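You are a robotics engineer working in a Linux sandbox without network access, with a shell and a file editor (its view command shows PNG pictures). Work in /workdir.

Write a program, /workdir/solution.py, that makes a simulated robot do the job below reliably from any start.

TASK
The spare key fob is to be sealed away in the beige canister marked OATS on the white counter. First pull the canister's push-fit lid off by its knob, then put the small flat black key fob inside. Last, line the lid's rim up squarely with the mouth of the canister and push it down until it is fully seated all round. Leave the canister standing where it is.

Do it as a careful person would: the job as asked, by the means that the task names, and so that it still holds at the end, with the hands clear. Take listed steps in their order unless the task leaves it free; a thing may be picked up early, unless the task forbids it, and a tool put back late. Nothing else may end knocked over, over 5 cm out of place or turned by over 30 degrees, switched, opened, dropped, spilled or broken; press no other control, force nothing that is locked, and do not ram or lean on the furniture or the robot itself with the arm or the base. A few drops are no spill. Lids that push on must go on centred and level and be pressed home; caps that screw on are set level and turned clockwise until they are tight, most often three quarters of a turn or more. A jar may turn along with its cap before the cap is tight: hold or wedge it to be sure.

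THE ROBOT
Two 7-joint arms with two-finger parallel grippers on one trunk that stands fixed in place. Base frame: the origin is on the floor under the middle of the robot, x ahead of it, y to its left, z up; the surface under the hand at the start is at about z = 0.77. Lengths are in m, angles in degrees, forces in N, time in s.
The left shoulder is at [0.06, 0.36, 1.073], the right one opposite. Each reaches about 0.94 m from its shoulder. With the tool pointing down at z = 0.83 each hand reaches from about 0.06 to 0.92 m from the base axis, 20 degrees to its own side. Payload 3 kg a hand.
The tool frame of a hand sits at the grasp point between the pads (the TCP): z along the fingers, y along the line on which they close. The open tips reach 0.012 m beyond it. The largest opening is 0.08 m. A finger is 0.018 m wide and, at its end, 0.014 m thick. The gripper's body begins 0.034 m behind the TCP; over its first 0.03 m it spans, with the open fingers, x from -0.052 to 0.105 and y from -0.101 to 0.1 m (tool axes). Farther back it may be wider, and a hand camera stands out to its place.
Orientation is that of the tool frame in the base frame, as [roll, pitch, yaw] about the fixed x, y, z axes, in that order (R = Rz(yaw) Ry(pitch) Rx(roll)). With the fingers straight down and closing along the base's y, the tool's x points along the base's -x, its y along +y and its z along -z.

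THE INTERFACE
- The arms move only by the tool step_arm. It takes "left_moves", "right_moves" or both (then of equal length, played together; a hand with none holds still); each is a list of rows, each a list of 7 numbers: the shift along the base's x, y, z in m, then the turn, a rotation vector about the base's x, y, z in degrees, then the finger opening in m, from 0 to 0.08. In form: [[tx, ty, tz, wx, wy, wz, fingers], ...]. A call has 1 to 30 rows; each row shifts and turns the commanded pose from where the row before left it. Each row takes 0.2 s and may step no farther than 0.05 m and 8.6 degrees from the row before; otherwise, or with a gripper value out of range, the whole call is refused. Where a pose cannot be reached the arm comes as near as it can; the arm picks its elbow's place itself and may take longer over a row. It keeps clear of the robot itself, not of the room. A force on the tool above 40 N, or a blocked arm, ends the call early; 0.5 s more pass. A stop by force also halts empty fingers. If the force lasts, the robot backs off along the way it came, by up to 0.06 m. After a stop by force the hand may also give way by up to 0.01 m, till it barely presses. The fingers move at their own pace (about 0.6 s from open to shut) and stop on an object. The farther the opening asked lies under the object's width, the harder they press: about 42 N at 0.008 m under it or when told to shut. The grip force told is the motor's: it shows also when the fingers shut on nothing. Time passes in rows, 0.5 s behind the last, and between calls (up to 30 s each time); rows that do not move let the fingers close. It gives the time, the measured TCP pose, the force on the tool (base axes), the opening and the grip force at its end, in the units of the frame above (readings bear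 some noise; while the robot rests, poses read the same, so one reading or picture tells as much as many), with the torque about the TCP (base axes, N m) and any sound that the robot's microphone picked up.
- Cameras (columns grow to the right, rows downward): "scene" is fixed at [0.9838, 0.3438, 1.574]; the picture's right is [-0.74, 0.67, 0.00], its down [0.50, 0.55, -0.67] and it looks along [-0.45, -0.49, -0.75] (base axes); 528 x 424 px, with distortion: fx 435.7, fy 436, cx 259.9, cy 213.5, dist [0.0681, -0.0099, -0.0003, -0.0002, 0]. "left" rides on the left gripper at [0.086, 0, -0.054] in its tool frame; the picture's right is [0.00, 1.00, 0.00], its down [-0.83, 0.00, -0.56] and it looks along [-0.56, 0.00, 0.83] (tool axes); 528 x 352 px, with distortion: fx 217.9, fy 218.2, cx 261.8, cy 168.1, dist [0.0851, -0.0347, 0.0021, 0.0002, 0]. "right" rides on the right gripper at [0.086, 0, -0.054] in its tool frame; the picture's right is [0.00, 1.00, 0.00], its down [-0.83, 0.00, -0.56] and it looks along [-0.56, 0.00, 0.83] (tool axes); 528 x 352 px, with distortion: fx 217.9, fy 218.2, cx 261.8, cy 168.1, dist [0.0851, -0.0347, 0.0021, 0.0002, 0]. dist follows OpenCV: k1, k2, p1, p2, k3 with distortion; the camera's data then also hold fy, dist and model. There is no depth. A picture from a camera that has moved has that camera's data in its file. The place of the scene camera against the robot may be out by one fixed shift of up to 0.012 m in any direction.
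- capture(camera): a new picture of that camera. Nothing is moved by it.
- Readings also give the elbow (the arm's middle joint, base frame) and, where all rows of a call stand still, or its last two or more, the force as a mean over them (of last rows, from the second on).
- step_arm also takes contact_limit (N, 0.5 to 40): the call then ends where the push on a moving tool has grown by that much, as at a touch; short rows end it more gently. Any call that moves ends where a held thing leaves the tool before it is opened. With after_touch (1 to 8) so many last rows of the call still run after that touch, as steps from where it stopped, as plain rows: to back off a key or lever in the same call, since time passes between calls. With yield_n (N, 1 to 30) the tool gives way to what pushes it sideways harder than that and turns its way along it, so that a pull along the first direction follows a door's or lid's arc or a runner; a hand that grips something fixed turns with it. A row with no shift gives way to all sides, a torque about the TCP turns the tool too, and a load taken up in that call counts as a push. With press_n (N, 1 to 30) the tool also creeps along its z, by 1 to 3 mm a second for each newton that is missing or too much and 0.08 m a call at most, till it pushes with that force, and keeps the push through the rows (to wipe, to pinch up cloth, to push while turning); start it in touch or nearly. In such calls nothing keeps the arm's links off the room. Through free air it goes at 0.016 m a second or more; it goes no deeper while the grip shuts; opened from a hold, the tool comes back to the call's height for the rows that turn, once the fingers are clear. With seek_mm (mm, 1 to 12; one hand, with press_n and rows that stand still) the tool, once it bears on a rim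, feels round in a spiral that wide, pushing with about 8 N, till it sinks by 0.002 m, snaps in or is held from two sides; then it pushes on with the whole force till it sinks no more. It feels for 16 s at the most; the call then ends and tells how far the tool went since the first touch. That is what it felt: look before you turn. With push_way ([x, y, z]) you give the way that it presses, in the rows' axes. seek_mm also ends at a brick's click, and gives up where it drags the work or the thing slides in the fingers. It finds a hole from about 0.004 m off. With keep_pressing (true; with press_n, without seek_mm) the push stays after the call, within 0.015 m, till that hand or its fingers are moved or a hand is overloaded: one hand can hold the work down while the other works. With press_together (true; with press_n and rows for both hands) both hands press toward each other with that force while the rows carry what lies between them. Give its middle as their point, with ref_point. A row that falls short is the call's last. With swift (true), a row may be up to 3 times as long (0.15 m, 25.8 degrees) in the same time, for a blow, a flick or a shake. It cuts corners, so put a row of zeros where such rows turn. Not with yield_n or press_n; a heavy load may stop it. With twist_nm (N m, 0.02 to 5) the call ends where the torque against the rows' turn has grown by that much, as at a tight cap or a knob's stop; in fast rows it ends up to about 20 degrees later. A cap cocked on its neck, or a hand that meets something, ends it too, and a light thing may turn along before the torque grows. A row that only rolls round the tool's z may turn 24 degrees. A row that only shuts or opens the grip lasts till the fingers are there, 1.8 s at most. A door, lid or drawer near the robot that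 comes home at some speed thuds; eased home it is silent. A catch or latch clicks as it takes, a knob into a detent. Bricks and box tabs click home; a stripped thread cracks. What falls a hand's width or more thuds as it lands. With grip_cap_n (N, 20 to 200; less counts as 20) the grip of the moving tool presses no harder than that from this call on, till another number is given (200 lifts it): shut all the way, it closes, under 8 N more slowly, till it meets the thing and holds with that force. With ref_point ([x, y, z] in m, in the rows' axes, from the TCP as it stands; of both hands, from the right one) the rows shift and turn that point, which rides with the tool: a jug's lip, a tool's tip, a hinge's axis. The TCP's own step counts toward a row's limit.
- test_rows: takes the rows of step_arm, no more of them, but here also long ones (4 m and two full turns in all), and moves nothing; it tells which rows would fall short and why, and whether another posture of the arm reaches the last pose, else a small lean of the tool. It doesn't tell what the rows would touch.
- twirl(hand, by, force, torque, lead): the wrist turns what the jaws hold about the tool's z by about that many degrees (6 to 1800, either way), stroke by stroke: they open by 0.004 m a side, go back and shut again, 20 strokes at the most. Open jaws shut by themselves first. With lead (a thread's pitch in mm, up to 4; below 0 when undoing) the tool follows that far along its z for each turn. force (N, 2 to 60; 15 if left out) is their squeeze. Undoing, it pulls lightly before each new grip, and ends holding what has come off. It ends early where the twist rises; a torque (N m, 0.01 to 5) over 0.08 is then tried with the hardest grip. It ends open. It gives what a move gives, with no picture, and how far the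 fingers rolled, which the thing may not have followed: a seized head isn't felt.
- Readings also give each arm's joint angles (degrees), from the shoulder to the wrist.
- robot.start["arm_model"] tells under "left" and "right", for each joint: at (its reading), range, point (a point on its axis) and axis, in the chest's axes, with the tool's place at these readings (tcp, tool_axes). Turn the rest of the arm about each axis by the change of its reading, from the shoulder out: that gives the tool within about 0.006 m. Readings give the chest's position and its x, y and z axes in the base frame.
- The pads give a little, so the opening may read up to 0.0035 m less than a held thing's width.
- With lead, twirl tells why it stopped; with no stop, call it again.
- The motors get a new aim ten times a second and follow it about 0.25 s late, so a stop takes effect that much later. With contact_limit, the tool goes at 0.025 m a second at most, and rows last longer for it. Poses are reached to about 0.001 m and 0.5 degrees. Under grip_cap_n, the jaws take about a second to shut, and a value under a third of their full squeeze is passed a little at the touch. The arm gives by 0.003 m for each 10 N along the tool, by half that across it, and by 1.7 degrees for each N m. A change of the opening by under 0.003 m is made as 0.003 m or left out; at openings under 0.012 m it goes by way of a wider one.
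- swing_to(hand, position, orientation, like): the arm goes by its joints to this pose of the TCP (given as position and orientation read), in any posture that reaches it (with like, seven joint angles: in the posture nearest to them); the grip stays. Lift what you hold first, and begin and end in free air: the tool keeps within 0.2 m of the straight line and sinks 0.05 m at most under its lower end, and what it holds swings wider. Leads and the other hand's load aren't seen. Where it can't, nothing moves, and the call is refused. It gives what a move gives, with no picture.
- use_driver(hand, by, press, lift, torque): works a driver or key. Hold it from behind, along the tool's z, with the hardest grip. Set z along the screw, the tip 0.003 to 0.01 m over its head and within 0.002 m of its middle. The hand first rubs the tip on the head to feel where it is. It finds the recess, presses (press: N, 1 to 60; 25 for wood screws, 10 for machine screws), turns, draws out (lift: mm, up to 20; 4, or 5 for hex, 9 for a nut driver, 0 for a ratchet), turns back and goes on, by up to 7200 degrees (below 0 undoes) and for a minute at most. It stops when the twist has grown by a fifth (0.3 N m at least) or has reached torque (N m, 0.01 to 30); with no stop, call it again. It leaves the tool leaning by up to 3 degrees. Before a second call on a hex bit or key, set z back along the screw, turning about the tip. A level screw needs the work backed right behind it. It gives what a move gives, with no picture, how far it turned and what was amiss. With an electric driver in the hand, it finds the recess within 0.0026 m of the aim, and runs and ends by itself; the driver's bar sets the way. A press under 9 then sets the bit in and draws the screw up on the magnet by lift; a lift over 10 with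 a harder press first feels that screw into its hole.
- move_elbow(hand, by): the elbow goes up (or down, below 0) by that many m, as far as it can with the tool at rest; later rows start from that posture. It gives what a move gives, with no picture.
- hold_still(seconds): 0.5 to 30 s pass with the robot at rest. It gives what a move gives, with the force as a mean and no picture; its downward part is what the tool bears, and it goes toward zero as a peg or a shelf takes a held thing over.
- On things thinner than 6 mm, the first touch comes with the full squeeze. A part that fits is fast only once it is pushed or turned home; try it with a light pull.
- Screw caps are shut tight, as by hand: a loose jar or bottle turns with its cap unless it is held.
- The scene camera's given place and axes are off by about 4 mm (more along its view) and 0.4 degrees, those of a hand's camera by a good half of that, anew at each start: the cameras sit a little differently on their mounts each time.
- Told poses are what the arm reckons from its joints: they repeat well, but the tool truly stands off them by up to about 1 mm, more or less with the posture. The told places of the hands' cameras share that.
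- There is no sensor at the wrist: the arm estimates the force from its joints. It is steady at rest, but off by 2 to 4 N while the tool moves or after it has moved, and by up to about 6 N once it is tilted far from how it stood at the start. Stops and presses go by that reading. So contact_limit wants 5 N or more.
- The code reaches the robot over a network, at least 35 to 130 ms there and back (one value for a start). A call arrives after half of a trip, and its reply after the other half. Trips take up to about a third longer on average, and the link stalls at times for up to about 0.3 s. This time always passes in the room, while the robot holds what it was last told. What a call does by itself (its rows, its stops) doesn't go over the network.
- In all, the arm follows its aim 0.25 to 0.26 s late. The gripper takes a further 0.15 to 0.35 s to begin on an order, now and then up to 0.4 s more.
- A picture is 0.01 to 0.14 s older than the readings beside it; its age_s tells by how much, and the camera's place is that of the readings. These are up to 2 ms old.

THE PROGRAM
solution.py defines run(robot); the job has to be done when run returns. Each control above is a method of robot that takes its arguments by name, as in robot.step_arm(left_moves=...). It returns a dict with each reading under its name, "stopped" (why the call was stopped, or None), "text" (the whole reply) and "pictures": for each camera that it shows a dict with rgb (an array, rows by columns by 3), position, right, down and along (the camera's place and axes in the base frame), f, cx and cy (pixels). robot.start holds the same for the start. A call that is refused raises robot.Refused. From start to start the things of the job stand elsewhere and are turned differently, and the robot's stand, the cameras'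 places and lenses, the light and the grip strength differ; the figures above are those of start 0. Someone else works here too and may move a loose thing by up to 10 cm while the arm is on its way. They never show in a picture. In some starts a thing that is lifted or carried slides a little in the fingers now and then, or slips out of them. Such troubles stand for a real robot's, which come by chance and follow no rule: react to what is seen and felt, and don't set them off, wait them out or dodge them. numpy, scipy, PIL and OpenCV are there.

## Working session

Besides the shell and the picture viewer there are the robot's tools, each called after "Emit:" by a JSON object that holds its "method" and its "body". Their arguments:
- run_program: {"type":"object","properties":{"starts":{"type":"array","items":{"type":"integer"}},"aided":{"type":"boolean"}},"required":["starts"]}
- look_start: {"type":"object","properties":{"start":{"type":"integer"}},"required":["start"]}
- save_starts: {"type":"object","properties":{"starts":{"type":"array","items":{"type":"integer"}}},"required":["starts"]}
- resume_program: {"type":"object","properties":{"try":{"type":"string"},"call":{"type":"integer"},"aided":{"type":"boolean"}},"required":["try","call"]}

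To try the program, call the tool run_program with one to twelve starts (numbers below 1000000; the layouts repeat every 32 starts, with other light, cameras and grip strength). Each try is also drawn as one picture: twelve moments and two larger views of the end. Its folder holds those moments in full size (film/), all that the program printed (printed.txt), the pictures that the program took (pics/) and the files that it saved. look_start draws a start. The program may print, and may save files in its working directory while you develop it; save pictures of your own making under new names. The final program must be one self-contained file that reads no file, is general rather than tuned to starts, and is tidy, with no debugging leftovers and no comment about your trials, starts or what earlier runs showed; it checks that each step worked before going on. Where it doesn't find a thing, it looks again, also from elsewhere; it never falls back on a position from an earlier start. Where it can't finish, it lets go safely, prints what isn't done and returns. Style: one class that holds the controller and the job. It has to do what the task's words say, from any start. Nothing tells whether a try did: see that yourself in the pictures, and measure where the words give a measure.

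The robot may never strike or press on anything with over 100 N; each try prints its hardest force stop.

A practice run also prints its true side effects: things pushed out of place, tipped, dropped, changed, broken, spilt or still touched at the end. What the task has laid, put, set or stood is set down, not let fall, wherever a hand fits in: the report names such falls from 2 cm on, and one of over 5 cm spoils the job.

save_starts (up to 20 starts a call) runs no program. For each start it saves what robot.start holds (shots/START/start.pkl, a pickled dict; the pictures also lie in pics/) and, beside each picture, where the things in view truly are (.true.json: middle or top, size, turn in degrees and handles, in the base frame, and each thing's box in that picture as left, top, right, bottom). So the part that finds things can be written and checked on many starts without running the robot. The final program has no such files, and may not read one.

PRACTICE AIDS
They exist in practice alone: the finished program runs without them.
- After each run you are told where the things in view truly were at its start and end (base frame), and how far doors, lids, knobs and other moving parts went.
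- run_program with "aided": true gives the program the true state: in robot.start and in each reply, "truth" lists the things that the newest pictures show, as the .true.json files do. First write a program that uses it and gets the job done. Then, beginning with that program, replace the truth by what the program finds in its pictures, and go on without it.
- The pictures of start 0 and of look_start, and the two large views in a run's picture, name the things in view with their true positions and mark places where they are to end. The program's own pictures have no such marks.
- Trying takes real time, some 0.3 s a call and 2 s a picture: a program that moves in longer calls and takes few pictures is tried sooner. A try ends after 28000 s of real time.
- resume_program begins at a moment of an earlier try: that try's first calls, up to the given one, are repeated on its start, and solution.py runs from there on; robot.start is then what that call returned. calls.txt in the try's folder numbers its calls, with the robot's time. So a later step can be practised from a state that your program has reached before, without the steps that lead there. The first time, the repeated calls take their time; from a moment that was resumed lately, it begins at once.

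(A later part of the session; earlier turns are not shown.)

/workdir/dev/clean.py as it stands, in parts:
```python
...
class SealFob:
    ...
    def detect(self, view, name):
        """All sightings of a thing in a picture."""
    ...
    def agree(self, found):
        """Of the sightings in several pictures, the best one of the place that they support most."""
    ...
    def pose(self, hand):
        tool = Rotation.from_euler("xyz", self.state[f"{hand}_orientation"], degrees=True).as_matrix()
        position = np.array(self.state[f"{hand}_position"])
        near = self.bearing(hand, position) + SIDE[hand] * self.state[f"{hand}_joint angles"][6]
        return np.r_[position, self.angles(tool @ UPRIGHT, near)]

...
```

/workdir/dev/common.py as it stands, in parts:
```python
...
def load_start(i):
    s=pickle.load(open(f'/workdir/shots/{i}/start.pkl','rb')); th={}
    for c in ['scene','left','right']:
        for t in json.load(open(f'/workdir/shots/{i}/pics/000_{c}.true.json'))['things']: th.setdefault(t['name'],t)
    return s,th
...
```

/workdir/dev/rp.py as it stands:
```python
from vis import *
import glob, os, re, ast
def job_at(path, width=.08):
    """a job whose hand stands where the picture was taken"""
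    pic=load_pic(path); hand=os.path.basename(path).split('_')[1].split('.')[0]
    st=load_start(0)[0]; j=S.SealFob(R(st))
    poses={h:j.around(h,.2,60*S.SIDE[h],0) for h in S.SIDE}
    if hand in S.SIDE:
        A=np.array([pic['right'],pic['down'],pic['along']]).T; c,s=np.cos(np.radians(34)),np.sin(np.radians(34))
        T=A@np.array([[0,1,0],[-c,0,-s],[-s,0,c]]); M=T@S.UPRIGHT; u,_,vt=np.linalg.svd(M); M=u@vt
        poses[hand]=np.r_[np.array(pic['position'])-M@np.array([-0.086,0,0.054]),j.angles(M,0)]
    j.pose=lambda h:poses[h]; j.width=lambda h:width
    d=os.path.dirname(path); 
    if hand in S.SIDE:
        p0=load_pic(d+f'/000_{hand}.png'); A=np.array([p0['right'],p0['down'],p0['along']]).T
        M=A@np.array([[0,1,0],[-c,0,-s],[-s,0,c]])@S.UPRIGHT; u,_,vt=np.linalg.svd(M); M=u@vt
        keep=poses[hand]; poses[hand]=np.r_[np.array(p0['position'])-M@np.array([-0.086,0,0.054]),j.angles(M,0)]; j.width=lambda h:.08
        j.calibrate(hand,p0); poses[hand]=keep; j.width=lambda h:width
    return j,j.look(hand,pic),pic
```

View /workdir/t.png

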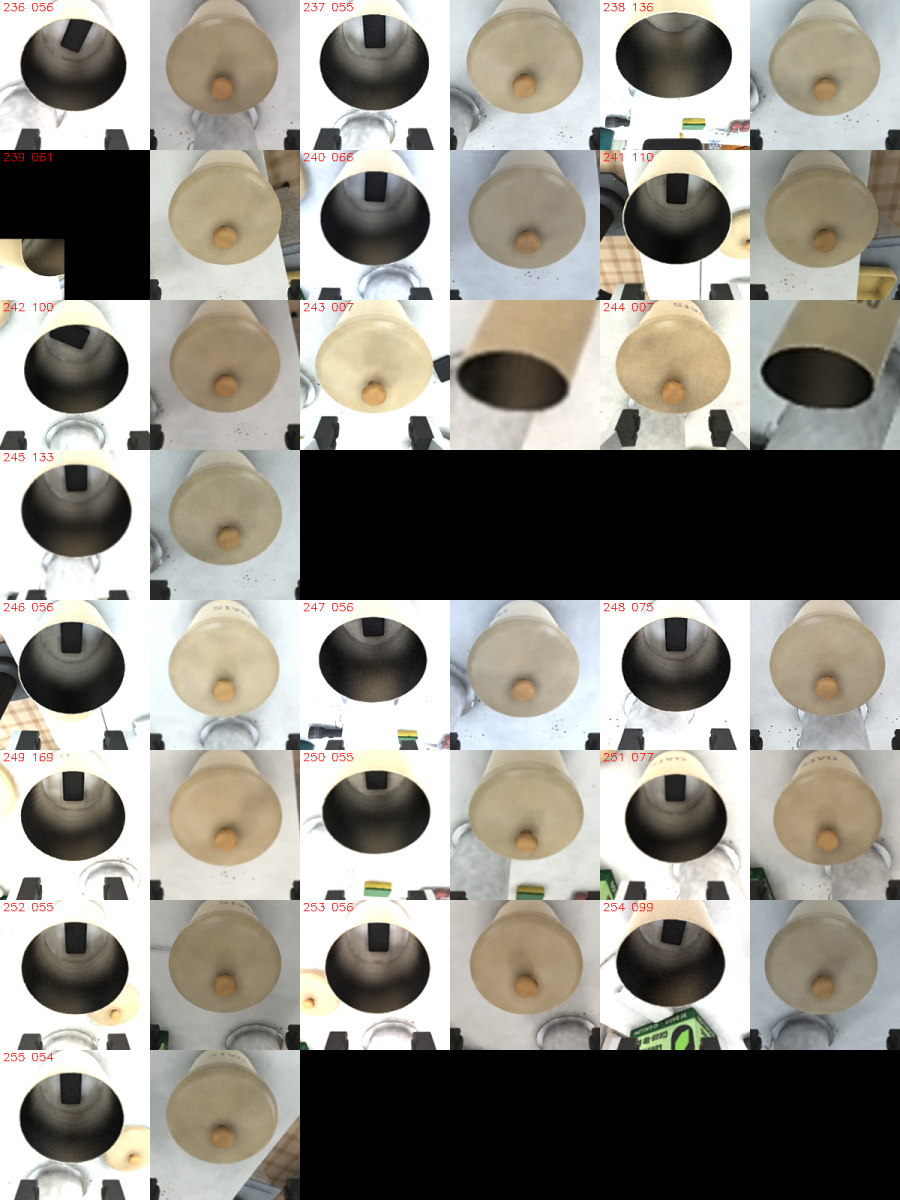

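Emit:
{"method": "run_program", "body": {"starts": [256,257,258,259,260,261,262,263,264,265,266]}}

```text
start 256: the program ran to its end; ended at 127 s after 91 calls; force stops 0; side effects: none; picture: runs/034_start256/film.png
truly, at the start (base frame, m): canister middle [0.684, -0.117, 0.837], turned 92.0 degrees; key fob middle [0.807, 0.054, 0.776], turned 108.0 degrees; lid middle [0.684, -0.117, 0.913], turned 92.0 degrees; plant stake middle [0.544, -0.361, 0.772], turned -132.0 degrees; power bank middle [0.643, -0.453, 0.778], turned -133.0 degrees; paper towel roll middle [0.933, -0.311, 0.918], turned -135.0 degrees; paper towel stand middle [0.933, -0.311, 0.95], turned -95.0 degrees
truly, at the end (base frame, m): canister middle [0.686, -0.116, 0.837], turned 92.0 degrees; key fob middle [0.686, -0.115, 0.78], turned 143.0 degrees; lid middle [0.686, -0.116, 0.913], turned 138.0 degrees; plant stake middle [0.544, -0.361, 0.772], turned -132.0 degrees
truly, parts that move: litter bin lid turns from 0 (shut) to 80 (open) degrees: -0 at the start, -0 to -0 on the way, -0 at the end; litter bin clasp turns from 0 (shut) to 80 (open) degrees: -0 at the start, -0 to -0 on the way, -0 at the end
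Done: the fob is in the canister and the lid is pressed home.

start 257: the program ran to its end; ended at 135 s after 87 calls; force stops 0; side effects: none; picture: runs/034_start257/film.png
truly, at the start (base frame, m): canister middle [0.581, -0.134, 0.837], turned -123.0 degrees; key fob middle [0.657, 0.025, 0.776], turned 152.0 degrees; lid middle [0.581, -0.134, 0.913], turned -123.0 degrees; power bank middle [0.573, -0.382, 0.778], turned -133.0 degrees; plant stake middle [0.474, -0.29, 0.772], turned -132.0 degrees; paper towel roll middle [0.863, -0.24, 0.918], turned -135.0 degrees; paper towel stand middle [0.863, -0.24, 0.95], turned -95.0 degrees
truly, at the end (base frame, m): canister middle [0.582, -0.136, 0.837], turned -123.0 degrees; lid middle [0.582, -0.136, 0.912], turned -139.0 degrees; power bank middle [0.573, -0.382, 0.778], turned -133.0 degrees; plant stake middle [0.474, -0.29, 0.772], turned -132.0 degrees
truly, parts that move: litter bin lid turns from 0 (shut) to 80 (open) degrees: -0 at the start, -0 to -0 on the way, -0 at the end
Done: the fob is in the canister and the lid is pressed home.

start 258: the program ran to its end; ended at 132 s after 93 calls; force stops 0; side effects: none; picture: runs/034_start258/film.png
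truly, at the start (base frame, m): canister middle [0.746, -0.002, 0.837], turned -24.0 degrees; key fob middle [0.802, 0.118, 0.776], turned -45.0 degrees; lid middle [0.746, -0.002, 0.913], turned -24.0 degrees; paper towel roll middle [0.933, -0.24, 0.918], turned -135.0 degrees; paper towel stand middle [0.933, -0.24, 0.95], turned -95.0 degrees; plant stake middle [0.545, -0.29, 0.772], turned -132.0 degrees; power bank middle [0.644, -0.382, 0.778], turned -133.0 degrees
truly, at the end (base frame, m): canister middle [0.746, -0.002, 0.837], turned -24.0 degrees; key fob middle [0.755, -0.005, 0.78], turned -41.0 degrees; plant stake middle [0.545, -0.29, 0.772], turned -132.0 degrees
truly, parts that move: litter bin lid turns from 0 (shut) to 80 (open) degrees: -0 at the start, -0 to -0 on the way, -0 at the end
Done: the fob is in the canister and the lid is pressed home.

start 259: the program ran to its end; ended at 127 s after 86 calls; force stops 0; side effects: none; picture: runs/034_start259/film.png
truly, at the start (base frame, m): canister middle [0.595, -0.124, 0.837], turned 167.0 degrees; key fob middle [0.672, 0.045, 0.776], turned 32.0 degrees; lid middle [0.595, -0.124, 0.913], turned 167.0 degrees; plant stake middle [0.474, -0.29, 0.772], turned -132.0 degrees; power bank middle [0.573, -0.382, 0.778], turned -133.0 degrees; paper towel roll middle [0.863, -0.24, 0.918], turned -135.0 degrees; trash bag box middle [0.704, -0.562, 0.842], turned -139.0 degrees; pack of folded trash bags middle [0.704, -0.562, 0.828], turned -139.0 degrees
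truly, at the end (base frame, m): canister middle [0.595, -0.124, 0.837], turned 167.0 degrees; key fob middle [0.596, -0.124, 0.78], turned 18.0 degrees; lid middle [0.595, -0.124, 0.912], turned -177.0 degrees; power bank middle [0.573, -0.382, 0.778], turned -133.0 degrees; plant stake middle [0.474, -0.29, 0.772], turned -132.0 degrees
truly, parts that move: litter bin lid turns from 0 (shut) to 80 (open) degrees: -0 at the start, -0 to -0 on the way, -0 at the end
Done: the fob is in the canister and the lid is pressed home.

start 260: the program ran to its end; ended at 528 s after 535 calls; force stops 0; side effects: none; picture: runs/034_start260/film.png
truly, at the start (base frame, m): canister middle [0.651, -0.197, 0.837], turned -166.0 degrees; key fob middle [0.743, 0.025, 0.776], turned -13.0 degrees; lid middle [0.651, -0.197, 0.913], turned -166.0 degrees; plant stake middle [0.509, -0.325, 0.772], turned -132.0 degrees; power bank middle [0.608, -0.417, 0.778], turned -133.0 degrees
truly, at the end (base frame, m): canister middle [0.653, -0.198, 0.837], turned -165.0 degrees; lid middle [0.653, -0.198, 0.912], turned 149.0 degrees; plant stake middle [0.509, -0.325, 0.772], turned -132.0 degrees; power bank middle [0.608, -0.417, 0.778], turned -133.0 degrees
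truly, parts that move: litter bin lid turns from 0 (shut) to 80 (open) degrees: -0 at the start, -0 to -0 on the way, -0 at the end
Trouble: the fob slipped from the fingers.
Trouble: the lid slipped from the fingers.
Trouble: the hand met something on its way to the lid.
Trouble: the lid won't line up with the mouth.
Trouble: the lid won't line up with the mouth.
Trouble: the lid won't line up with the mouth.
Trouble: the lid won't line up with the mouth.
Trouble: the lid won't line up with the mouth.
Done: the fob is in the canister and the lid is pressed home.

start 261: the program ran to its end; ended at 126 s after 86 calls; force stops 0; side effects: none; picture: runs/034_start261/film.png
truly, at the start (base frame, m): canister middle [0.546, -0.181, 0.837], turned 129.0 degrees; key fob middle [0.697, 0.01, 0.776], turned -111.0 degrees; lid middle [0.546, -0.181, 0.913], turned 129.0 degrees; power bank middle [0.608, -0.417, 0.778], turned -133.0 degrees; plant stake middle [0.509, -0.325, 0.772], turned -132.0 degrees; trash bag box middle [0.739, -0.598, 0.842], turned -139.0 degrees; pack of folded trash bags middle [0.739, -0.598, 0.828], turned -139.0 degrees
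truly, at the end (base frame, m): canister middle [0.546, -0.181, 0.837], turned 129.0 degrees; key fob middle [0.545, -0.18, 0.78], turned -157.0 degrees; lid middle [0.546, -0.181, 0.912], turned 115.0 degrees; plant stake middle [0.509, -0.325, 0.772], turned -132.0 degrees; power bank middle [0.608, -0.417, 0.778], turned -133.0 degrees
truly, parts that move: litter bin lid turns from 0 (shut) to 80 (open) degrees: -0 at the start, -0 to -0 on the way, -0 at the end
Done: the fob is in the canister and the lid is pressed home.

start 262: the program ran to its end; ended at 132 s after 88 calls; force stops 0; side effects: none; picture: runs/034_start262/film.png
truly, at the start (base frame, m): canister middle [0.654, -0.179, 0.837], turned 43.0 degrees; key fob middle [0.758, 0.058, 0.776], turned 84.0 degrees; lid middle [0.654, -0.179, 0.913], turned 43.0 degrees; plant stake middle [0.545, -0.29, 0.772], turned -132.0 degrees; power bank middle [0.644, -0.382, 0.778], turned -133.0 degrees
truly, at the end (base frame, m): canister middle [0.655, -0.178, 0.837], turned 43.0 degrees; key fob middle [0.654, -0.181, 0.78], turned 88.0 degrees; lid middle [0.655, -0.178, 0.913], turned 43.0 degrees; plant stake middle [0.545, -0.29, 0.772], turned -132.0 degrees
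truly, parts that move: litter bin lid turns from 0 (shut) to 80 (open) degrees: -0 at the start, -0 to -0 on the way, -0 at the end
Done: the fob is in the canister and the lid is pressed home.

start 263: the program ran to its end; ended at 134 s after 90 calls; force stops 0; side effects: none; picture: runs/034_start263/film.png
truly, at the start (base frame, m): canister middle [0.655, -0.134, 0.837], turned -58.0 degrees; key fob middle [0.813, 0.048, 0.776], turned 162.0 degrees; lid middle [0.655, -0.134, 0.913], turned -58.0 degrees; power bank middle [0.608, -0.346, 0.778], turned -133.0 degrees; plant stake middle [0.509, -0.255, 0.772], turned -132.0 degrees; trash bag box middle [0.739, -0.527, 0.842], turned -139.0 degrees; pack of folded trash bags middle [0.739, -0.527, 0.828], turned -139.0 degrees; paper towel roll middle [0.898, -0.205, 0.918], turned -135.0 degrees
truly, at the end (base frame, m): canister middle [0.657, -0.134, 0.837], turned -58.0 degrees; lid middle [0.657, -0.134, 0.913], turned -13.0 degrees; power bank middle [0.608, -0.346, 0.778], turned -133.0 degrees; plant stake middle [0.509, -0.255, 0.772], turned -132.0 degrees
truly, parts that move: litter bin lid turns from 0 (shut) to 80 (open) degrees: -0 at the start, -0 to -0 on the way, -0 at the end
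Done: the fob is in the canister and the lid is pressed home.

start 264: the program ran to its end; ended at 133 s after 91 calls; force stops 0; side effects: none; picture: runs/034_start264/film.png
truly, at the start (base frame, m): canister middle [0.704, -0.082, 0.837], turned -124.0 degrees; key fob middle [0.86, 0.16, 0.776], turned -70.0 degrees; lid middle [0.704, -0.082, 0.913], turned -124.0 degrees; plant stake middle [0.545, -0.29, 0.772], turned -132.0 degrees; paper towel roll middle [0.933, -0.24, 0.918], turned -135.0 degrees; power bank middle [0.644, -0.382, 0.778], turned -133.0 degrees
truly, at the end (base frame, m): canister middle [0.706, -0.08, 0.837], turned -124.0 degrees; key fob middle [0.706, -0.08, 0.78], turned -35.0 degrees; plant stake middle [0.545, -0.29, 0.772], turned -132.0 degrees
truly, parts that move: litter bin lid turns from 0 (shut) to 80 (open) degrees: -0 at the start, -0 to -0 on the way, -0 at the end
Done: the fob is in the canister and the lid is pressed home.

start 265: the program ran to its end; ended at 188 s after 119 calls; force stops 0; side effects: none; picture: runs/034_start265/film.png
truly, at the start (base frame, m): canister middle [0.664, -0.121, 0.837], turned -5.0 degrees; key fob middle [0.737, 0.024, 0.776], turned 155.0 degrees; lid middle [0.664, -0.121, 0.913], turned -5.0 degrees; plant stake middle [0.544, -0.29, 0.772], turned -132.0 degrees; power bank middle [0.643, -0.382, 0.778], turned -133.0 degrees; paper towel roll middle [0.933, -0.24, 0.918], turned -135.0 degrees; trash bag box middle [0.774, -0.562, 0.842], turned -139.0 degrees; pack of folded trash bags middle [0.774, -0.562, 0.828], turned -139.0 degrees
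truly, at the end (base frame, m): canister middle [0.664, -0.122, 0.837], turned -4.0 degrees; key fob middle [0.667, -0.123, 0.78], turned 149.0 degrees; lid middle [0.664, -0.122, 0.913], turned 104.0 degrees; plant stake middle [0.544, -0.29, 0.772], turned -132.0 degrees
truly, parts that move: litter bin lid turns from 0 (shut) to 80 (open) degrees: -0 at the start, -0 to -0 on the way, -0 at the end
Done: the fob is in the canister and the lid is pressed home.

start 266: the program ran to its end; ended at 182 s after 112 calls; force stops 0; side effects: none; picture: runs/034_start266/film.png
truly, at the start (base frame, m): canister middle [0.717, -0.092, 0.837], turned 48.0 degrees; key fob middle [0.711, 0.052, 0.776], turned -3.0 degrees; lid middle [0.717, -0.092, 0.913], turned 48.0 degrees; plant stake middle [0.474, -0.29, 0.772], turned -132.0 degrees; power bank middle [0.573, -0.382, 0.778], turned -133.0 degrees; paper towel roll middle [0.863, -0.24, 0.918], turned -135.0 degrees; paper towel stand middle [0.863, -0.24, 0.95], turned -95.0 degrees; trash bag box middle [0.704, -0.562, 0.842], turned -139.0 degrees
truly, at the end (base frame, m): canister middle [0.718, -0.091, 0.837], turned 48.0 degrees; key fob middle [0.717, -0.092, 0.78], turned -27.0 degrees; power bank middle [0.573, -0.382, 0.778], turned -133.0 degrees; plant stake middle [0.474, -0.29, 0.772], turned -132.0 degrees
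truly, parts that move: litter bin lid turns from 0 (shut) to 80 (open) degrees: -0 at the start, -0 to -0 on the way, -0 at the end; litter bin clasp turns from 0 (shut) to 80 (open) degrees: -0 at the start, -0 to -0 on the way, -0 at the end
Done: the fob is in the canister and the lid is pressed home.
```

Emit:
{"method": "run_program", "body": {"starts": [267,268,269,270,271,272,273,274,275,276,277]}}

```text
start 267: the program ran to its end; ended at 128 s after 87 calls; force stops 0; side effects: none; picture: runs/035_start267/film.png
truly, at the start (base frame, m): canister middle [0.767, -0.188, 0.837], turned -125.0 degrees; key fob middle [0.724, -0.059, 0.776], turned -90.0 degrees; lid middle [0.767, -0.188, 0.913], turned -125.0 degrees; plant stake middle [0.544, -0.361, 0.772], turned -132.0 degrees; power bank middle [0.643, -0.453, 0.778], turned -133.0 degrees
truly, at the end (base frame, m): canister middle [0.768, -0.189, 0.837], turned -125.0 degrees; key fob middle [0.766, -0.185, 0.78], turned -65.0 degrees; plant stake middle [0.544, -0.361, 0.772], turned -132.0 degrees; lid middle [0.768, -0.189, 0.913], turned -154.0 degrees
truly, parts that move: litter bin lid turns from 0 (shut) to 80 (open) degrees: -0 at the start, -0 to -0 on the way, -0 at the end
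Done: the fob is in the canister and the lid is pressed home.

start 268: the program ran to its end; ended at 129 s after 87 calls; force stops 0; side effects: none; picture: runs/035_start268/film.png
truly, at the start (base frame, m): canister middle [0.726, -0.165, 0.837], turned 11.0 degrees; key fob middle [0.791, -0.006, 0.776], turned 45.0 degrees; lid middle [0.726, -0.165, 0.913], turned 11.0 degrees; power bank middle [0.608, -0.417, 0.778], turned -133.0 degrees; plant stake middle [0.509, -0.325, 0.772], turned -132.0 degrees; paper towel roll middle [0.898, -0.276, 0.918], turned -135.0 degrees; trash bag box middle [0.739, -0.598, 0.842], turned -139.0 degrees; pack of folded trash bags middle [0.739, -0.598, 0.828], turned -139.0 degrees; paper towel stand middle [0.898, -0.276, 0.95], turned -95.0 degrees
truly, at the end (base frame, m): canister middle [0.727, -0.164, 0.837], turned 11.0 degrees; key fob middle [0.721, -0.163, 0.78], turned -13.0 degrees; lid middle [0.727, -0.164, 0.912], turned 25.0 degrees; plant stake middle [0.509, -0.325, 0.772], turned -132.0 degrees; power bank middle [0.608, -0.417, 0.778], turned -133.0 degrees
truly, parts that move: litter bin lid turns from 0 (shut) to 80 (open) degrees: -0 at the start, -0 to -0 on the way, -0 at the end
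Done: the fob is in the canister and the lid is pressed home.

start 269: the program ran to its end; ended at 119 s after 86 calls; force stops 0; side effects: none; picture: runs/035_start269/film.png
truly, at the start (base frame, m): canister middle [0.67, -0.157, 0.837], turned 59.0 degrees; key fob middle [0.785, -0.017, 0.776], turned 158.0 degrees; lid middle [0.67, -0.157, 0.913], turned 59.0 degrees; power bank middle [0.608, -0.417, 0.778], turned -133.0 degrees; plant stake middle [0.509, -0.325, 0.772], turned -132.0 degrees; paper towel roll middle [0.898, -0.276, 0.918], turned -135.0 degrees; trash bag box middle [0.739, -0.598, 0.842], turned -139.0 degrees; pack of folded trash bags middle [0.739, -0.598, 0.828], turned -139.0 degrees; paper towel stand middle [0.898, -0.276, 0.95], turned -95.0 degrees
truly, at the end (base frame, m): canister middle [0.671, -0.157, 0.837], turned 59.0 degrees; key fob middle [0.671, -0.157, 0.78], turned 158.0 degrees; lid middle [0.671, -0.157, 0.912], turned 59.0 degrees; plant stake middle [0.509, -0.325, 0.772], turned -132.0 degrees; power bank middle [0.608, -0.417, 0.778], turned -133.0 degrees
truly, parts that move: litter bin lid turns from 0 (shut) to 80 (open) degrees: -0 at the start, -0 to -0 on the way, -0 at the end
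Done: the fob is in the canister and the lid is pressed home.

start 270: the program ran to its end; ended at 145 s after 100 calls; force stops 0; side effects: none; picture: runs/035_start270/film.png
truly, at the start (base frame, m): canister middle [0.795, -0.107, 0.837], turned -178.0 degrees; key fob middle [0.875, 0.124, 0.776], turned 135.0 degrees; lid middle [0.795, -0.107, 0.913], turned -178.0 degrees; plant stake middle [0.58, -0.325, 0.772], turned -132.0 degrees; power bank middle [0.679, -0.417, 0.778], turned -133.0 degrees
truly, at the end (base frame, m): canister middle [0.795, -0.107, 0.837], turned -178.0 degrees; key fob middle [0.795, -0.107, 0.78], turned 147.0 degrees; plant stake middle [0.58, -0.325, 0.772], turned -132.0 degrees
truly, parts that move: litter bin lid turns from 0 (shut) to 80 (open) degrees: -0 at the start, -0 to -0 on the way, -0 at the end; litter bin clasp turns from 0 (shut) to 80 (open) degrees: -0 at the start, -0 to -0 on the way, -0 at the end
Done: the fob is in the canister and the lid is pressed home.

start 271: the program ran to its end; ended at 129 s after 88 calls; force stops 0; side effects: none; picture: runs/035_start271/film.png
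truly, at the start (base frame, m): canister middle [0.645, -0.158, 0.837], turned 153.0 degrees; key fob middle [0.8, 0.039, 0.776], turned 120.0 degrees; lid middle [0.645, -0.158, 0.913], turned 153.0 degrees; plant stake middle [0.544, -0.361, 0.772], turned -132.0 degrees
truly, at the end (base frame, m): canister middle [0.644, -0.159, 0.837], turned 154.0 degrees; key fob middle [0.643, -0.159, 0.78], turned 138.0 degrees; lid middle [0.644, -0.159, 0.912], turned 138.0 degrees; plant stake middle [0.544, -0.361, 0.772], turned -132.0 degrees
truly, parts that move: litter bin lid turns from 0 (shut) to 80 (open) degrees: -0 at the start, -0 to -0 on the way, -0 at the end
Done: the fob is in the canister and the lid is pressed home.

start 272: the program ran to its end; ended at 140 s after 87 calls; force stops 0; side effects: none; picture: runs/035_start272/film.png
truly, at the start (base frame, m): canister middle [0.737, -0.127, 0.837], turned 1.0 degrees; key fob middle [0.824, -0.012, 0.776], turned 84.0 degrees; lid middle [0.737, -0.127, 0.913], turned 1.0 degrees; paper towel roll middle [0.933, -0.311, 0.918], turned -135.0 degrees
truly, at the end (base frame, m): canister middle [0.736, -0.128, 0.837], turned 1.0 degrees; key fob middle [0.748, -0.128, 0.78], turned -44.0 degrees; plant stake middle [0.544, -0.361, 0.772], turned -132.0 degrees
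truly, parts that move: litter bin lid turns from 0 (shut) to 80 (open) degrees: -0 at the start, -0 to -0 on the way, -0 at the end
Done: the fob is in the canister and the lid is pressed home.

start 273: the program ran to its end; ended at 135 s after 89 calls; force stops 0; side effects: none; picture: runs/035_start273/film.png
truly, at the start (base frame, m): canister middle [0.63, -0.053, 0.837], turned -116.0 degrees; key fob middle [0.795, 0.17, 0.776], turned 36.0 degrees; lid middle [0.63, -0.053, 0.913], turned -116.0 degrees; plant stake middle [0.474, -0.29, 0.772], turned -132.0 degrees; power bank middle [0.573, -0.382, 0.778], turned -133.0 degrees
truly, at the end (base frame, m): canister middle [0.63, -0.053, 0.837], turned -116.0 degrees; key fob middle [0.628, -0.052, 0.78], turned 36.0 degrees; power bank middle [0.573, -0.382, 0.778], turned -133.0 degrees; plant stake middle [0.474, -0.29, 0.772], turned -132.0 degrees; lid middle [0.63, -0.053, 0.912], turned -101.0 degrees
truly, parts that move: litter bin lid turns from 0 (shut) to 80 (open) degrees: -0 at the start, -0 to -0 on the way, -0 at the end; litter bin clasp turns from 0 (shut) to 80 (open) degrees: -0 at the start, -0 to -0 on the way, -0 at the end
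Done: the fob is in the canister and the lid is pressed home.

start 274: the program ran to its end; ended at 684 s after 359 calls; force stops 0; side effects: none; picture: runs/035_start274/film.png
truly, at the start (base frame, m): canister middle [0.703, -0.083, 0.837], turned 169.0 degrees; key fob middle [0.899, 0.22, 0.776], turned 57.0 degrees; lid middle [0.703, -0.083, 0.913], turned 169.0 degrees; plant stake middle [0.544, -0.29, 0.772], turned -132.0 degrees; power bank middle [0.643, -0.382, 0.778], turned -133.0 degrees; paper towel roll middle [0.933, -0.24, 0.918], turned -135.0 degrees
truly, at the end (base frame, m): canister middle [0.705, -0.084, 0.837], turned 169.0 degrees; key fob middle [0.704, -0.084, 0.78], turned -37.0 degrees; plant stake middle [0.544, -0.29, 0.772], turned -132.0 degrees
truly, parts that move: litter bin lid turns from 0 (shut) to 80 (open) degrees: -0 at the start, -0 to -0 on the way, -0 at the end; litter bin clasp turns from 0 (shut) to 80 (open) degrees: -0 at the start, -0 to -0 on the way, -0 at the end
Trouble: there is no clear way to reach the fob.
Trouble: there is no clear way to reach the fob.
Trouble: there is no clear way to reach the fob.
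Trouble: there is no clear way to reach the fob.
Trouble: there is no clear way to reach the fob.
Trouble: there is no clear way to reach the fob.
Trouble: there is no clear way to reach the fob.
Trouble: the fob slipped from the fingers.
Trouble: the fob slipped from the fingers.
Trouble: the fob slipped from the fingers.
Trouble: the fob slipped from the fingers.
Trouble: the lid slipped from the fingers.
Done: the fob is in the canister and the lid is pressed home.

start 275: the program ran to its end; ended at 196 s after 126 calls; force stops 0; side effects: none; picture: runs/035_start275/film.png
truly, at the start (base frame, m): canister middle [0.791, -0.097, 0.837], turned -8.0 degrees; key fob middle [0.878, 0.048, 0.776], turned -147.0 degrees; lid middle [0.791, -0.097, 0.913], turned -8.0 degrees; plant stake middle [0.545, -0.361, 0.772], turned -132.0 degrees
truly, at the end (base frame, m): canister middle [0.793, -0.097, 0.837], turned -8.0 degrees; plant stake middle [0.545, -0.361, 0.772], turned -132.0 degrees
truly, parts that move: litter bin lid turns from 0 (shut) to 80 (open) degrees: -0 at the start, -0 to -0 on the way, -0 at the end; litter bin clasp turns from 0 (shut) to 80 (open) degrees: -0 at the start, -0 to -0 on the way, -0 at the end
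Trouble: the lid slipped from the fingers.
Trouble: the lid slipped from the fingers.
Done: the fob is in the canister and the lid is pressed home.

start 276: the program ran to its end; ended at 201 s after 121 calls; force stops 0; side effects: none; picture: runs/035_start276/film.png
truly, at the start (base frame, m): canister middle [0.781, -0.105, 0.837], turned -143.0 degrees; key fob middle [0.875, 0.079, 0.776], turned -100.0 degrees; lid middle [0.781, -0.105, 0.913], turned -143.0 degrees; plant stake middle [0.544, -0.29, 0.772], turned -132.0 degrees; power bank middle [0.643, -0.382, 0.778], turned -133.0 degrees
truly, at the end (base frame, m): canister middle [0.78, -0.103, 0.837], turned -144.0 degrees; key fob middle [0.786, -0.108, 0.78], turned -37.0 degrees; plant stake middle [0.544, -0.29, 0.772], turned -132.0 degrees
truly, parts that move: litter bin lid turns from 0 (shut) to 80 (open) degrees: -0 at the start, -0 to -0 on the way, -0 at the end
Trouble: there is no clear way to reach the fob.
Done: the fob is in the canister and the lid is pressed home.

start 277: the program ran to its end; ended at 154 s after 96 calls; force stops 0; side effects: none; picture: runs/035_start277/film.png
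truly, at the start (base frame, m): canister middle [0.769, -0.068, 0.837], turned -146.0 degrees; key fob middle [0.901, 0.123, 0.776], turned -161.0 degrees; lid middle [0.769, -0.068, 0.913], turned -146.0 degrees
truly, at the end (base frame, m): canister middle [0.768, -0.069, 0.837], turned -146.0 degrees; key fob middle [0.776, -0.054, 0.78], turned -31.0 degrees
truly, parts that move: litter bin lid turns from 0 (shut) to 80 (open) degrees: -0 at the start, -0 to -0 on the way, -0 at the end
Done: the fob is in the canister and the lid is pressed home.
```

Emit:
{"method": "run_program", "body": {"starts": [278,279,280,281,282,283,284,285,286,287]}}

```text
start 278: the program ran to its end; ended at 179 s after 107 calls; force stops 0; side effects: none; picture: runs/036_start278/film.png
truly, at the start (base frame, m): canister middle [0.679, -0.122, 0.837], turned -139.0 degrees; key fob middle [0.749, -0.018, 0.776], turned -144.0 degrees; lid middle [0.679, -0.122, 0.913], turned -139.0 degrees; plant stake middle [0.509, -0.325, 0.772], turned -132.0 degrees
truly, at the end (base frame, m): canister middle [0.679, -0.122, 0.837], turned -139.0 degrees; key fob middle [0.676, -0.12, 0.78], turned -28.0 degrees; lid middle [0.68, -0.122, 0.912], turned 175.0 degrees; plant stake middle [0.509, -0.325, 0.772], turned -132.0 degrees; power bank middle [0.608, -0.417, 0.778], turned -133.0 degrees
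truly, parts that move: litter bin lid turns from 0 (shut) to 80 (open) degrees: -0 at the start, -0 to -0 on the way, -0 at the end
Trouble: the fob slipped from the fingers.
Done: the fob is in the canister and the lid is pressed home.

start 279: the program ran to its end; ended at 141 s after 93 calls; force stops 0; side effects: none; picture: runs/036_start279/film.png
truly, at the start (base frame, m): canister middle [0.792, -0.089, 0.837], turned -21.0 degrees; key fob middle [0.771, 0.083, 0.776], turned -114.0 degrees; lid middle [0.792, -0.089, 0.913], turned -21.0 degrees; plant stake middle [0.58, -0.254, 0.772], turned -132.0 degrees
truly, at the end (base frame, m): canister middle [0.793, -0.089, 0.837], turned -22.0 degrees; key fob middle [0.8, -0.084, 0.78], turned 5.0 degrees
truly, parts that move: litter bin lid turns from 0 (shut) to 80 (open) degrees: -0 at the start, -0 to -0 on the way, -0 at the end
Done: the fob is in the canister and the lid is pressed home.

start 280: the program ran to its end; ended at 178 s after 108 calls; force stops 0; side effects: none; picture: runs/036_start280/film.png
truly, at the start (base frame, m): canister middle [0.753, -0.169, 0.837], turned -47.0 degrees; key fob middle [0.845, 0.012, 0.776], turned 45.0 degrees; plant stake middle [0.509, -0.325, 0.772], turned -132.0 degrees; lid middle [0.753, -0.169, 0.913], turned -47.0 degrees; power bank middle [0.608, -0.417, 0.778], turned -133.0 degrees
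truly, at the end (base frame, m): canister middle [0.754, -0.169, 0.837], turned -48.0 degrees; key fob middle [0.753, -0.17, 0.78], turned -13.0 degrees; plant stake middle [0.509, -0.325, 0.772], turned -132.0 degrees; lid middle [0.754, -0.169, 0.912], turned -48.0 degrees; power bank middle [0.608, -0.417, 0.778], turned -133.0 degrees
truly, parts that move: litter bin lid turns from 0 (shut) to 80 (open) degrees: -0 at the start, -0 to -0 on the way, -0 at the end
Done: the fob is in the canister and the lid is pressed home.

start 281: the program ran to its end; ended at 143 s after 97 calls; force stops 0; side effects: none; picture: runs/036_start281/film.png
truly, at the start (base frame, m): canister middle [0.699, -0.024, 0.837], turned -123.0 degrees; key fob middle [0.82, 0.185, 0.776], turned -75.0 degrees; lid middle [0.699, -0.024, 0.913], turned -123.0 degrees; plant stake middle [0.509, -0.255, 0.772], turned -132.0 degrees; power bank middle [0.608, -0.346, 0.778], turned -133.0 degrees; paper towel roll middle [0.898, -0.205, 0.918], turned -135.0 degrees; paper towel stand middle [0.898, -0.205, 0.95], turned -95.0 degrees
truly, at the end (base frame, m): canister middle [0.699, -0.023, 0.837], turned -123.0 degrees; key fob middle [0.702, -0.023, 0.78], turned -71.0 degrees; power bank middle [0.608, -0.346, 0.778], turned -133.0 degrees; plant stake middle [0.509, -0.255, 0.772], turned -132.0 degrees
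truly, parts that move: litter bin lid turns from 0 (shut) to 80 (open) degrees: -0 at the start, -0 to -0 on the way, -0 at the end; litter bin clasp turns from 0 (shut) to 80 (open) degrees: -0 at the start, -0 to -0 on the way, -0 at the end
Done: the fob is in the canister and the lid is pressed home.

start 282: the program ran to its end; ended at 168 s after 108 calls; force stops 0; side effects: none; picture: runs/036_start282/film.png
truly, at the start (base frame, m): canister middle [0.82, -0.003, 0.837], turned -32.0 degrees; key fob middle [0.762, 0.108, 0.776], turned -16.0 degrees; plant stake middle [0.545, -0.219, 0.772], turned -132.0 degrees; lid middle [0.82, -0.003, 0.913], turned -32.0 degrees; power bank middle [0.644, -0.311, 0.778], turned -133.0 degrees
truly, at the end (base frame, m): canister middle [0.818, -0.004, 0.837], turned -32.0 degrees; key fob middle [0.826, -0.007, 0.78], turned -26.0 degrees
truly, parts that move: litter bin lid turns from 0 (shut) to 80 (open) degrees: -0 at the start, -0 to -0 on the way, -0 at the end
Trouble: the lid slipped from the fingers.
Done: the fob is in the canister and the lid is pressed home.

start 283: the program ran to its end; ended at 287 s after 159 calls; force stops 0; side effects: none; picture: runs/036_start283/film.png
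truly, at the start (base frame, m): canister middle [0.759, -0.133, 0.837], turned -130.0 degrees; key fob middle [0.905, 0.135, 0.776], turned 28.0 degrees; lid middle [0.759, -0.133, 0.913], turned -130.0 degrees; power bank middle [0.644, -0.382, 0.778], turned -133.0 degrees; plant stake middle [0.545, -0.29, 0.772], turned -132.0 degrees; paper towel roll middle [0.933, -0.24, 0.918], turned -135.0 degrees
truly, at the end (base frame, m): 
truly, parts that move: litter bin lid turns from 0 (shut) to 80 (open) degrees: -0 at the start, -0 to -0 on the way, -0 at the end; litter bin clasp turns from 0 (shut) to 80 (open) degrees: -0 at the start, -0 to -0 on the way, -0 at the end
Trouble: the fob slipped from the fingers.
Trouble: the fob slipped from the fingers.
Trouble: there is no clear way to reach the fob.
Trouble: there is no clear way to reach the fob.
Trouble: there is no clear way to reach the fob.
Trouble: there is no clear way to reach the fob.
Trouble: there is no clear way to reach the fob.
Trouble: there is no clear way to reach the fob.
Trouble: there is no clear way to reach the fob.
Trouble: there is no clear way to reach the fob.
Trouble: there is no clear way to reach the fob.
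Trouble: there is no clear way to reach the fob.
Not done: the fob is not in the canister; the lid is not pressed home.

start 284: the program ran to its end; ended at 139 s after 92 calls; force stops 0; side effects: none; picture: runs/036_start284/film.png
truly, at the start (base frame, m): canister middle [0.61, -0.084, 0.837], turned -144.0 degrees; key fob middle [0.798, 0.179, 0.776], turned 165.0 degrees; lid middle [0.61, -0.084, 0.913], turned -144.0 degrees; plant stake middle [0.509, -0.255, 0.772], turned -132.0 degrees; power bank middle [0.608, -0.346, 0.778], turned -133.0 degrees; paper towel roll middle [0.898, -0.205, 0.918], turned -135.0 degrees; trash bag box middle [0.739, -0.527, 0.842], turned -139.0 degrees; paper towel stand middle [0.898, -0.205, 0.95], turned -95.0 degrees; pack of folded trash bags middle [0.739, -0.527, 0.828], turned -139.0 degrees
truly, at the end (base frame, m): canister middle [0.61, -0.084, 0.837], turned -144.0 degrees; lid middle [0.61, -0.084, 0.913], turned -128.0 degrees; power bank middle [0.608, -0.346, 0.778], turned -133.0 degrees; plant stake middle [0.509, -0.255, 0.772], turned -132.0 degrees
truly, parts that move: litter bin lid turns from 0 (shut) to 80 (open) degrees: -0 at the start, -0 to -0 on the way, -0 at the end
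Done: the fob is in the canister and the lid is pressed home.

start 285: the program ran to its end; ended at 209 s after 136 calls; force stops 0; side effects: none; picture: runs/036_start285/film.png
truly, at the start (base frame, m): canister middle [0.689, -0.01, 0.837], turned -2.0 degrees; key fob middle [0.776, 0.165, 0.776], turned 160.0 degrees; lid middle [0.689, -0.01, 0.913], turned -2.0 degrees; paper towel roll middle [0.898, -0.205, 0.918], turned -135.0 degrees
truly, at the end (base frame, m): canister middle [0.689, -0.009, 0.837], turned -2.0 degrees; key fob middle [0.688, 0.007, 0.78], turned -180.0 degrees; power bank middle [0.608, -0.346, 0.778], turned -133.0 degrees; plant stake middle [0.509, -0.254, 0.772], turned -132.0 degrees
truly, parts that move: litter bin lid turns from 0 (shut) to 80 (open) degrees: -0 at the start, -0 to -0 on the way, -0 at the end; litter bin clasp turns from 0 (shut) to 80 (open) degrees: -0 at the start, -0 to -0 on the way, -0 at the end
Trouble: the fob slipped from the fingers.
Trouble: the fob slipped from the fingers.
Done: the fob is in the canister and the lid is pressed home.

start 286: the program ran to its end; ended at 138 s after 88 calls; force stops 0; side effects: none; picture: runs/036_start286/film.png
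truly, at the start (base frame, m): canister middle [0.675, -0.178, 0.837], turned 32.0 degrees; key fob middle [0.829, 0.13, 0.776], turned 168.0 degrees; lid middle [0.675, -0.178, 0.913], turned 32.0 degrees
truly, at the end (base frame, m): canister middle [0.676, -0.177, 0.837], turned 32.0 degrees; key fob middle [0.679, -0.177, 0.78], turned 78.0 degrees; lid middle [0.676, -0.177, 0.912], turned 32.0 degrees; plant stake middle [0.544, -0.29, 0.772], turned -132.0 degrees
truly, parts that move: litter bin lid turns from 0 (shut) to 80 (open) degrees: -0 at the start, -0 to -0 on the way, -0 at the end; litter bin clasp turns from 0 (shut) to 80 (open) degrees: -0 at the start, -0 to -0 on the way, -0 at the end
Done: the fob is in the canister and the lid is pressed home.

start 287: the program ran to its end; ended at 125 s after 86 calls; force stops 0; side effects: none; picture: runs/036_start287/film.png
truly, at the start (base frame, m): canister middle [0.646, -0.213, 0.837], turned -28.0 degrees; key fob middle [0.676, -0.004, 0.776], turned -77.0 degrees; lid middle [0.646, -0.213, 0.913], turned -28.0 degrees; plant stake middle [0.509, -0.325, 0.772], turned -132.0 degrees; power bank middle [0.608, -0.417, 0.778], turned -133.0 degrees
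truly, at the end (base frame, m): canister middle [0.647, -0.213, 0.837], turned -28.0 degrees; key fob middle [0.648, -0.199, 0.78], turned -5.0 degrees; lid middle [0.648, -0.213, 0.912], turned -88.0 degrees; plant stake middle [0.509, -0.325, 0.772], turned -132.0 degrees; power bank middle [0.608, -0.417, 0.778], turned -133.0 degrees
truly, parts that move: litter bin lid turns from 0 (shut) to 80 (open) degrees: -0 at the start, -0 to -0 on the way, -0 at the end
Done: the fob is in the canister and the lid is pressed home.
```

```bash
cd /workdir/dev; cat > trace2.py <<'EOF'
from rp import *
import sys
d=sys.argv[1]; n=int(d.split('start')[1]); can=np.array(load_start(n%32)[1]['canister']['centre']); name=sys.argv[4] if len(sys.argv)>4 else 'fob'
for p in sorted(glob.glob(d+'/pics/*.png'))[int(sys.argv[2]):int(sys.argv[3])]:
    j,view,pic=job_at(p)
    if name!='canister': j.things['canister']=np.r_[can[:2],S.RIM,0,0,0]
    g=j.agree([j.detect(view,name)]); h=view.camera
    print(os.path.basename(p)[:-4], '%.3f %.3f %.3f|%.0f %.0f %.0f'%tuple(j.pose(h)) if h in S.SIDE else '', '-> %s %.3f %.3f %.3f|%.0f %.0f %.0f (%d)'%(g.form,*g.pose,g.score) if g else '-',flush=True)
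EOF
ls ../runs/036_start283/pics/*.png | wc -l; python trace2.py /workdir/runs/036_start283 8 46
```

```text
70
034_left 0.900 0.132 0.989|-163 -36 -0 -> flat 0.904 0.135 0.776|27 0 0 (133)
037_left 0.894 0.133 0.991|-163 -33 0 -> flat 0.904 0.135 0.776|27 0 0 (131)
041_left 0.894 0.133 0.811|-163 -33 0 -> flat 0.904 0.135 0.775|27 0 -0 (324)
043_left 0.894 0.132 0.787|-163 -33 0 -
054_right 0.481 -0.360 1.202|25 0 -0 -
055_right 0.481 -0.360 1.202|25 0 -0 -
056_left 0.481 0.362 1.200|-25 0 -0 -
057_right 0.481 -0.360 1.202|25 0 -0 -
058_left 0.481 0.362 1.200|-25 0 -0 -
059_scene  -> flat 0.907 0.135 0.776|186 0 0 (106)
065_left 0.907 0.138 0.991|-174 -36 0 -> flat 0.906 0.140 0.776|185 0 -0 (133)
069_left 0.907 0.141 0.810|-174 -36 0 -> flat 0.905 0.140 0.775|5 0 0 (333)
071_left 0.906 0.143 0.787|-175 -36 0 -
082_right 0.481 -0.361 1.202|25 0 -0 -> flat 0.977 -0.110 0.776|130 -0 0 (44)
083_right 0.481 -0.361 1.202|25 0 -0 -> flat 0.977 -0.110 0.776|130 -0 0 (44)
084_left 0.481 0.360 1.200|-25 0 -0 -> flat 0.981 -0.109 0.776|130 -0 0 (42)
088_right 0.763 -0.095 1.007|78 0 0 -> flat 0.981 -0.107 0.776|132 0 -0 (154)
089_right 0.764 -0.096 1.006|78 0 -0 -> flat 0.981 -0.107 0.776|133 -0 -0 (154)
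093_right 0.480 -0.360 1.202|25 0 -0 -> flat 0.978 -0.110 0.776|128 -0 0 (43)
094_right 0.480 -0.360 1.201|25 -0 -0 -> flat 0.978 -0.110 0.776|130 -0 -0 (46)
095_left 0.482 0.360 1.201|-25 0 -0 -> flat 0.981 -0.109 0.776|130 -0 0 (42)
098_right 0.764 -0.094 1.006|78 -0 -0 -> flat 0.980 -0.107 0.776|133 0 -0 (156)
099_right 0.765 -0.095 1.006|78 0 -0 -> flat 0.981 -0.107 0.776|133 -0 -0 (155)
103_right 0.482 -0.359 1.201|25 0 -0 -> flat 0.978 -0.110 0.776|128 -0 0 (44)
104_right 0.482 -0.359 1.201|25 0 -0 -> flat 0.978 -0.110 0.776|-45 -0 -0 (43)
105_left 0.482 0.360 1.201|-25 0 -0 -> flat 0.981 -0.109 0.776|130 -0 0 (42)
110_right 0.765 -0.095 1.005|78 0 -0 -> flat 0.981 -0.107 0.776|132 -0 -0 (156)
111_right 0.765 -0.095 1.005|78 0 -0 -> flat 0.980 -0.107 0.776|133 0 -0 (156)
115_right 0.480 -0.360 1.201|25 -0 -0 -> flat 0.977 -0.110 0.776|128 -0 -0 (43)
116_right 0.480 -0.360 1.201|25 -0 -0 -> flat 0.978 -0.110 0.776|129 -0 -0 (42)
117_left 0.482 0.360 1.201|-25 0 -0 -> flat 0.981 -0.109 0.776|129 -0 0 (42)
120_right 0.765 -0.096 1.006|78 -0 -0 -> flat 0.980 -0.107 0.776|132 0 -0 (154)
121_right 0.765 -0.096 1.005|78 -0 -0 -> flat 0.981 -0.107 0.776|-47 -0 0 (154)
125_right 0.480 -0.360 1.201|25 0 0 -> flat 0.978 -0.111 0.776|128 -0 0 (44)
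126_right 0.480 -0.360 1.202|25 0 0 -> flat 0.978 -0.111 0.776|128 -0 0 (44)
127_left 0.482 0.360 1.201|-25 0 -0 -> flat 0.981 -0.109 0.776|130 -0 0 (42)
130_right 0.765 -0.097 1.006|78 -0 0 -> flat 0.981 -0.107 0.776|133 0 -0 (154)
131_right 0.765 -0.096 1.007|78 -0 0 -> flat 0.981 -0.107 0.776|133 0 -0 (154)
```

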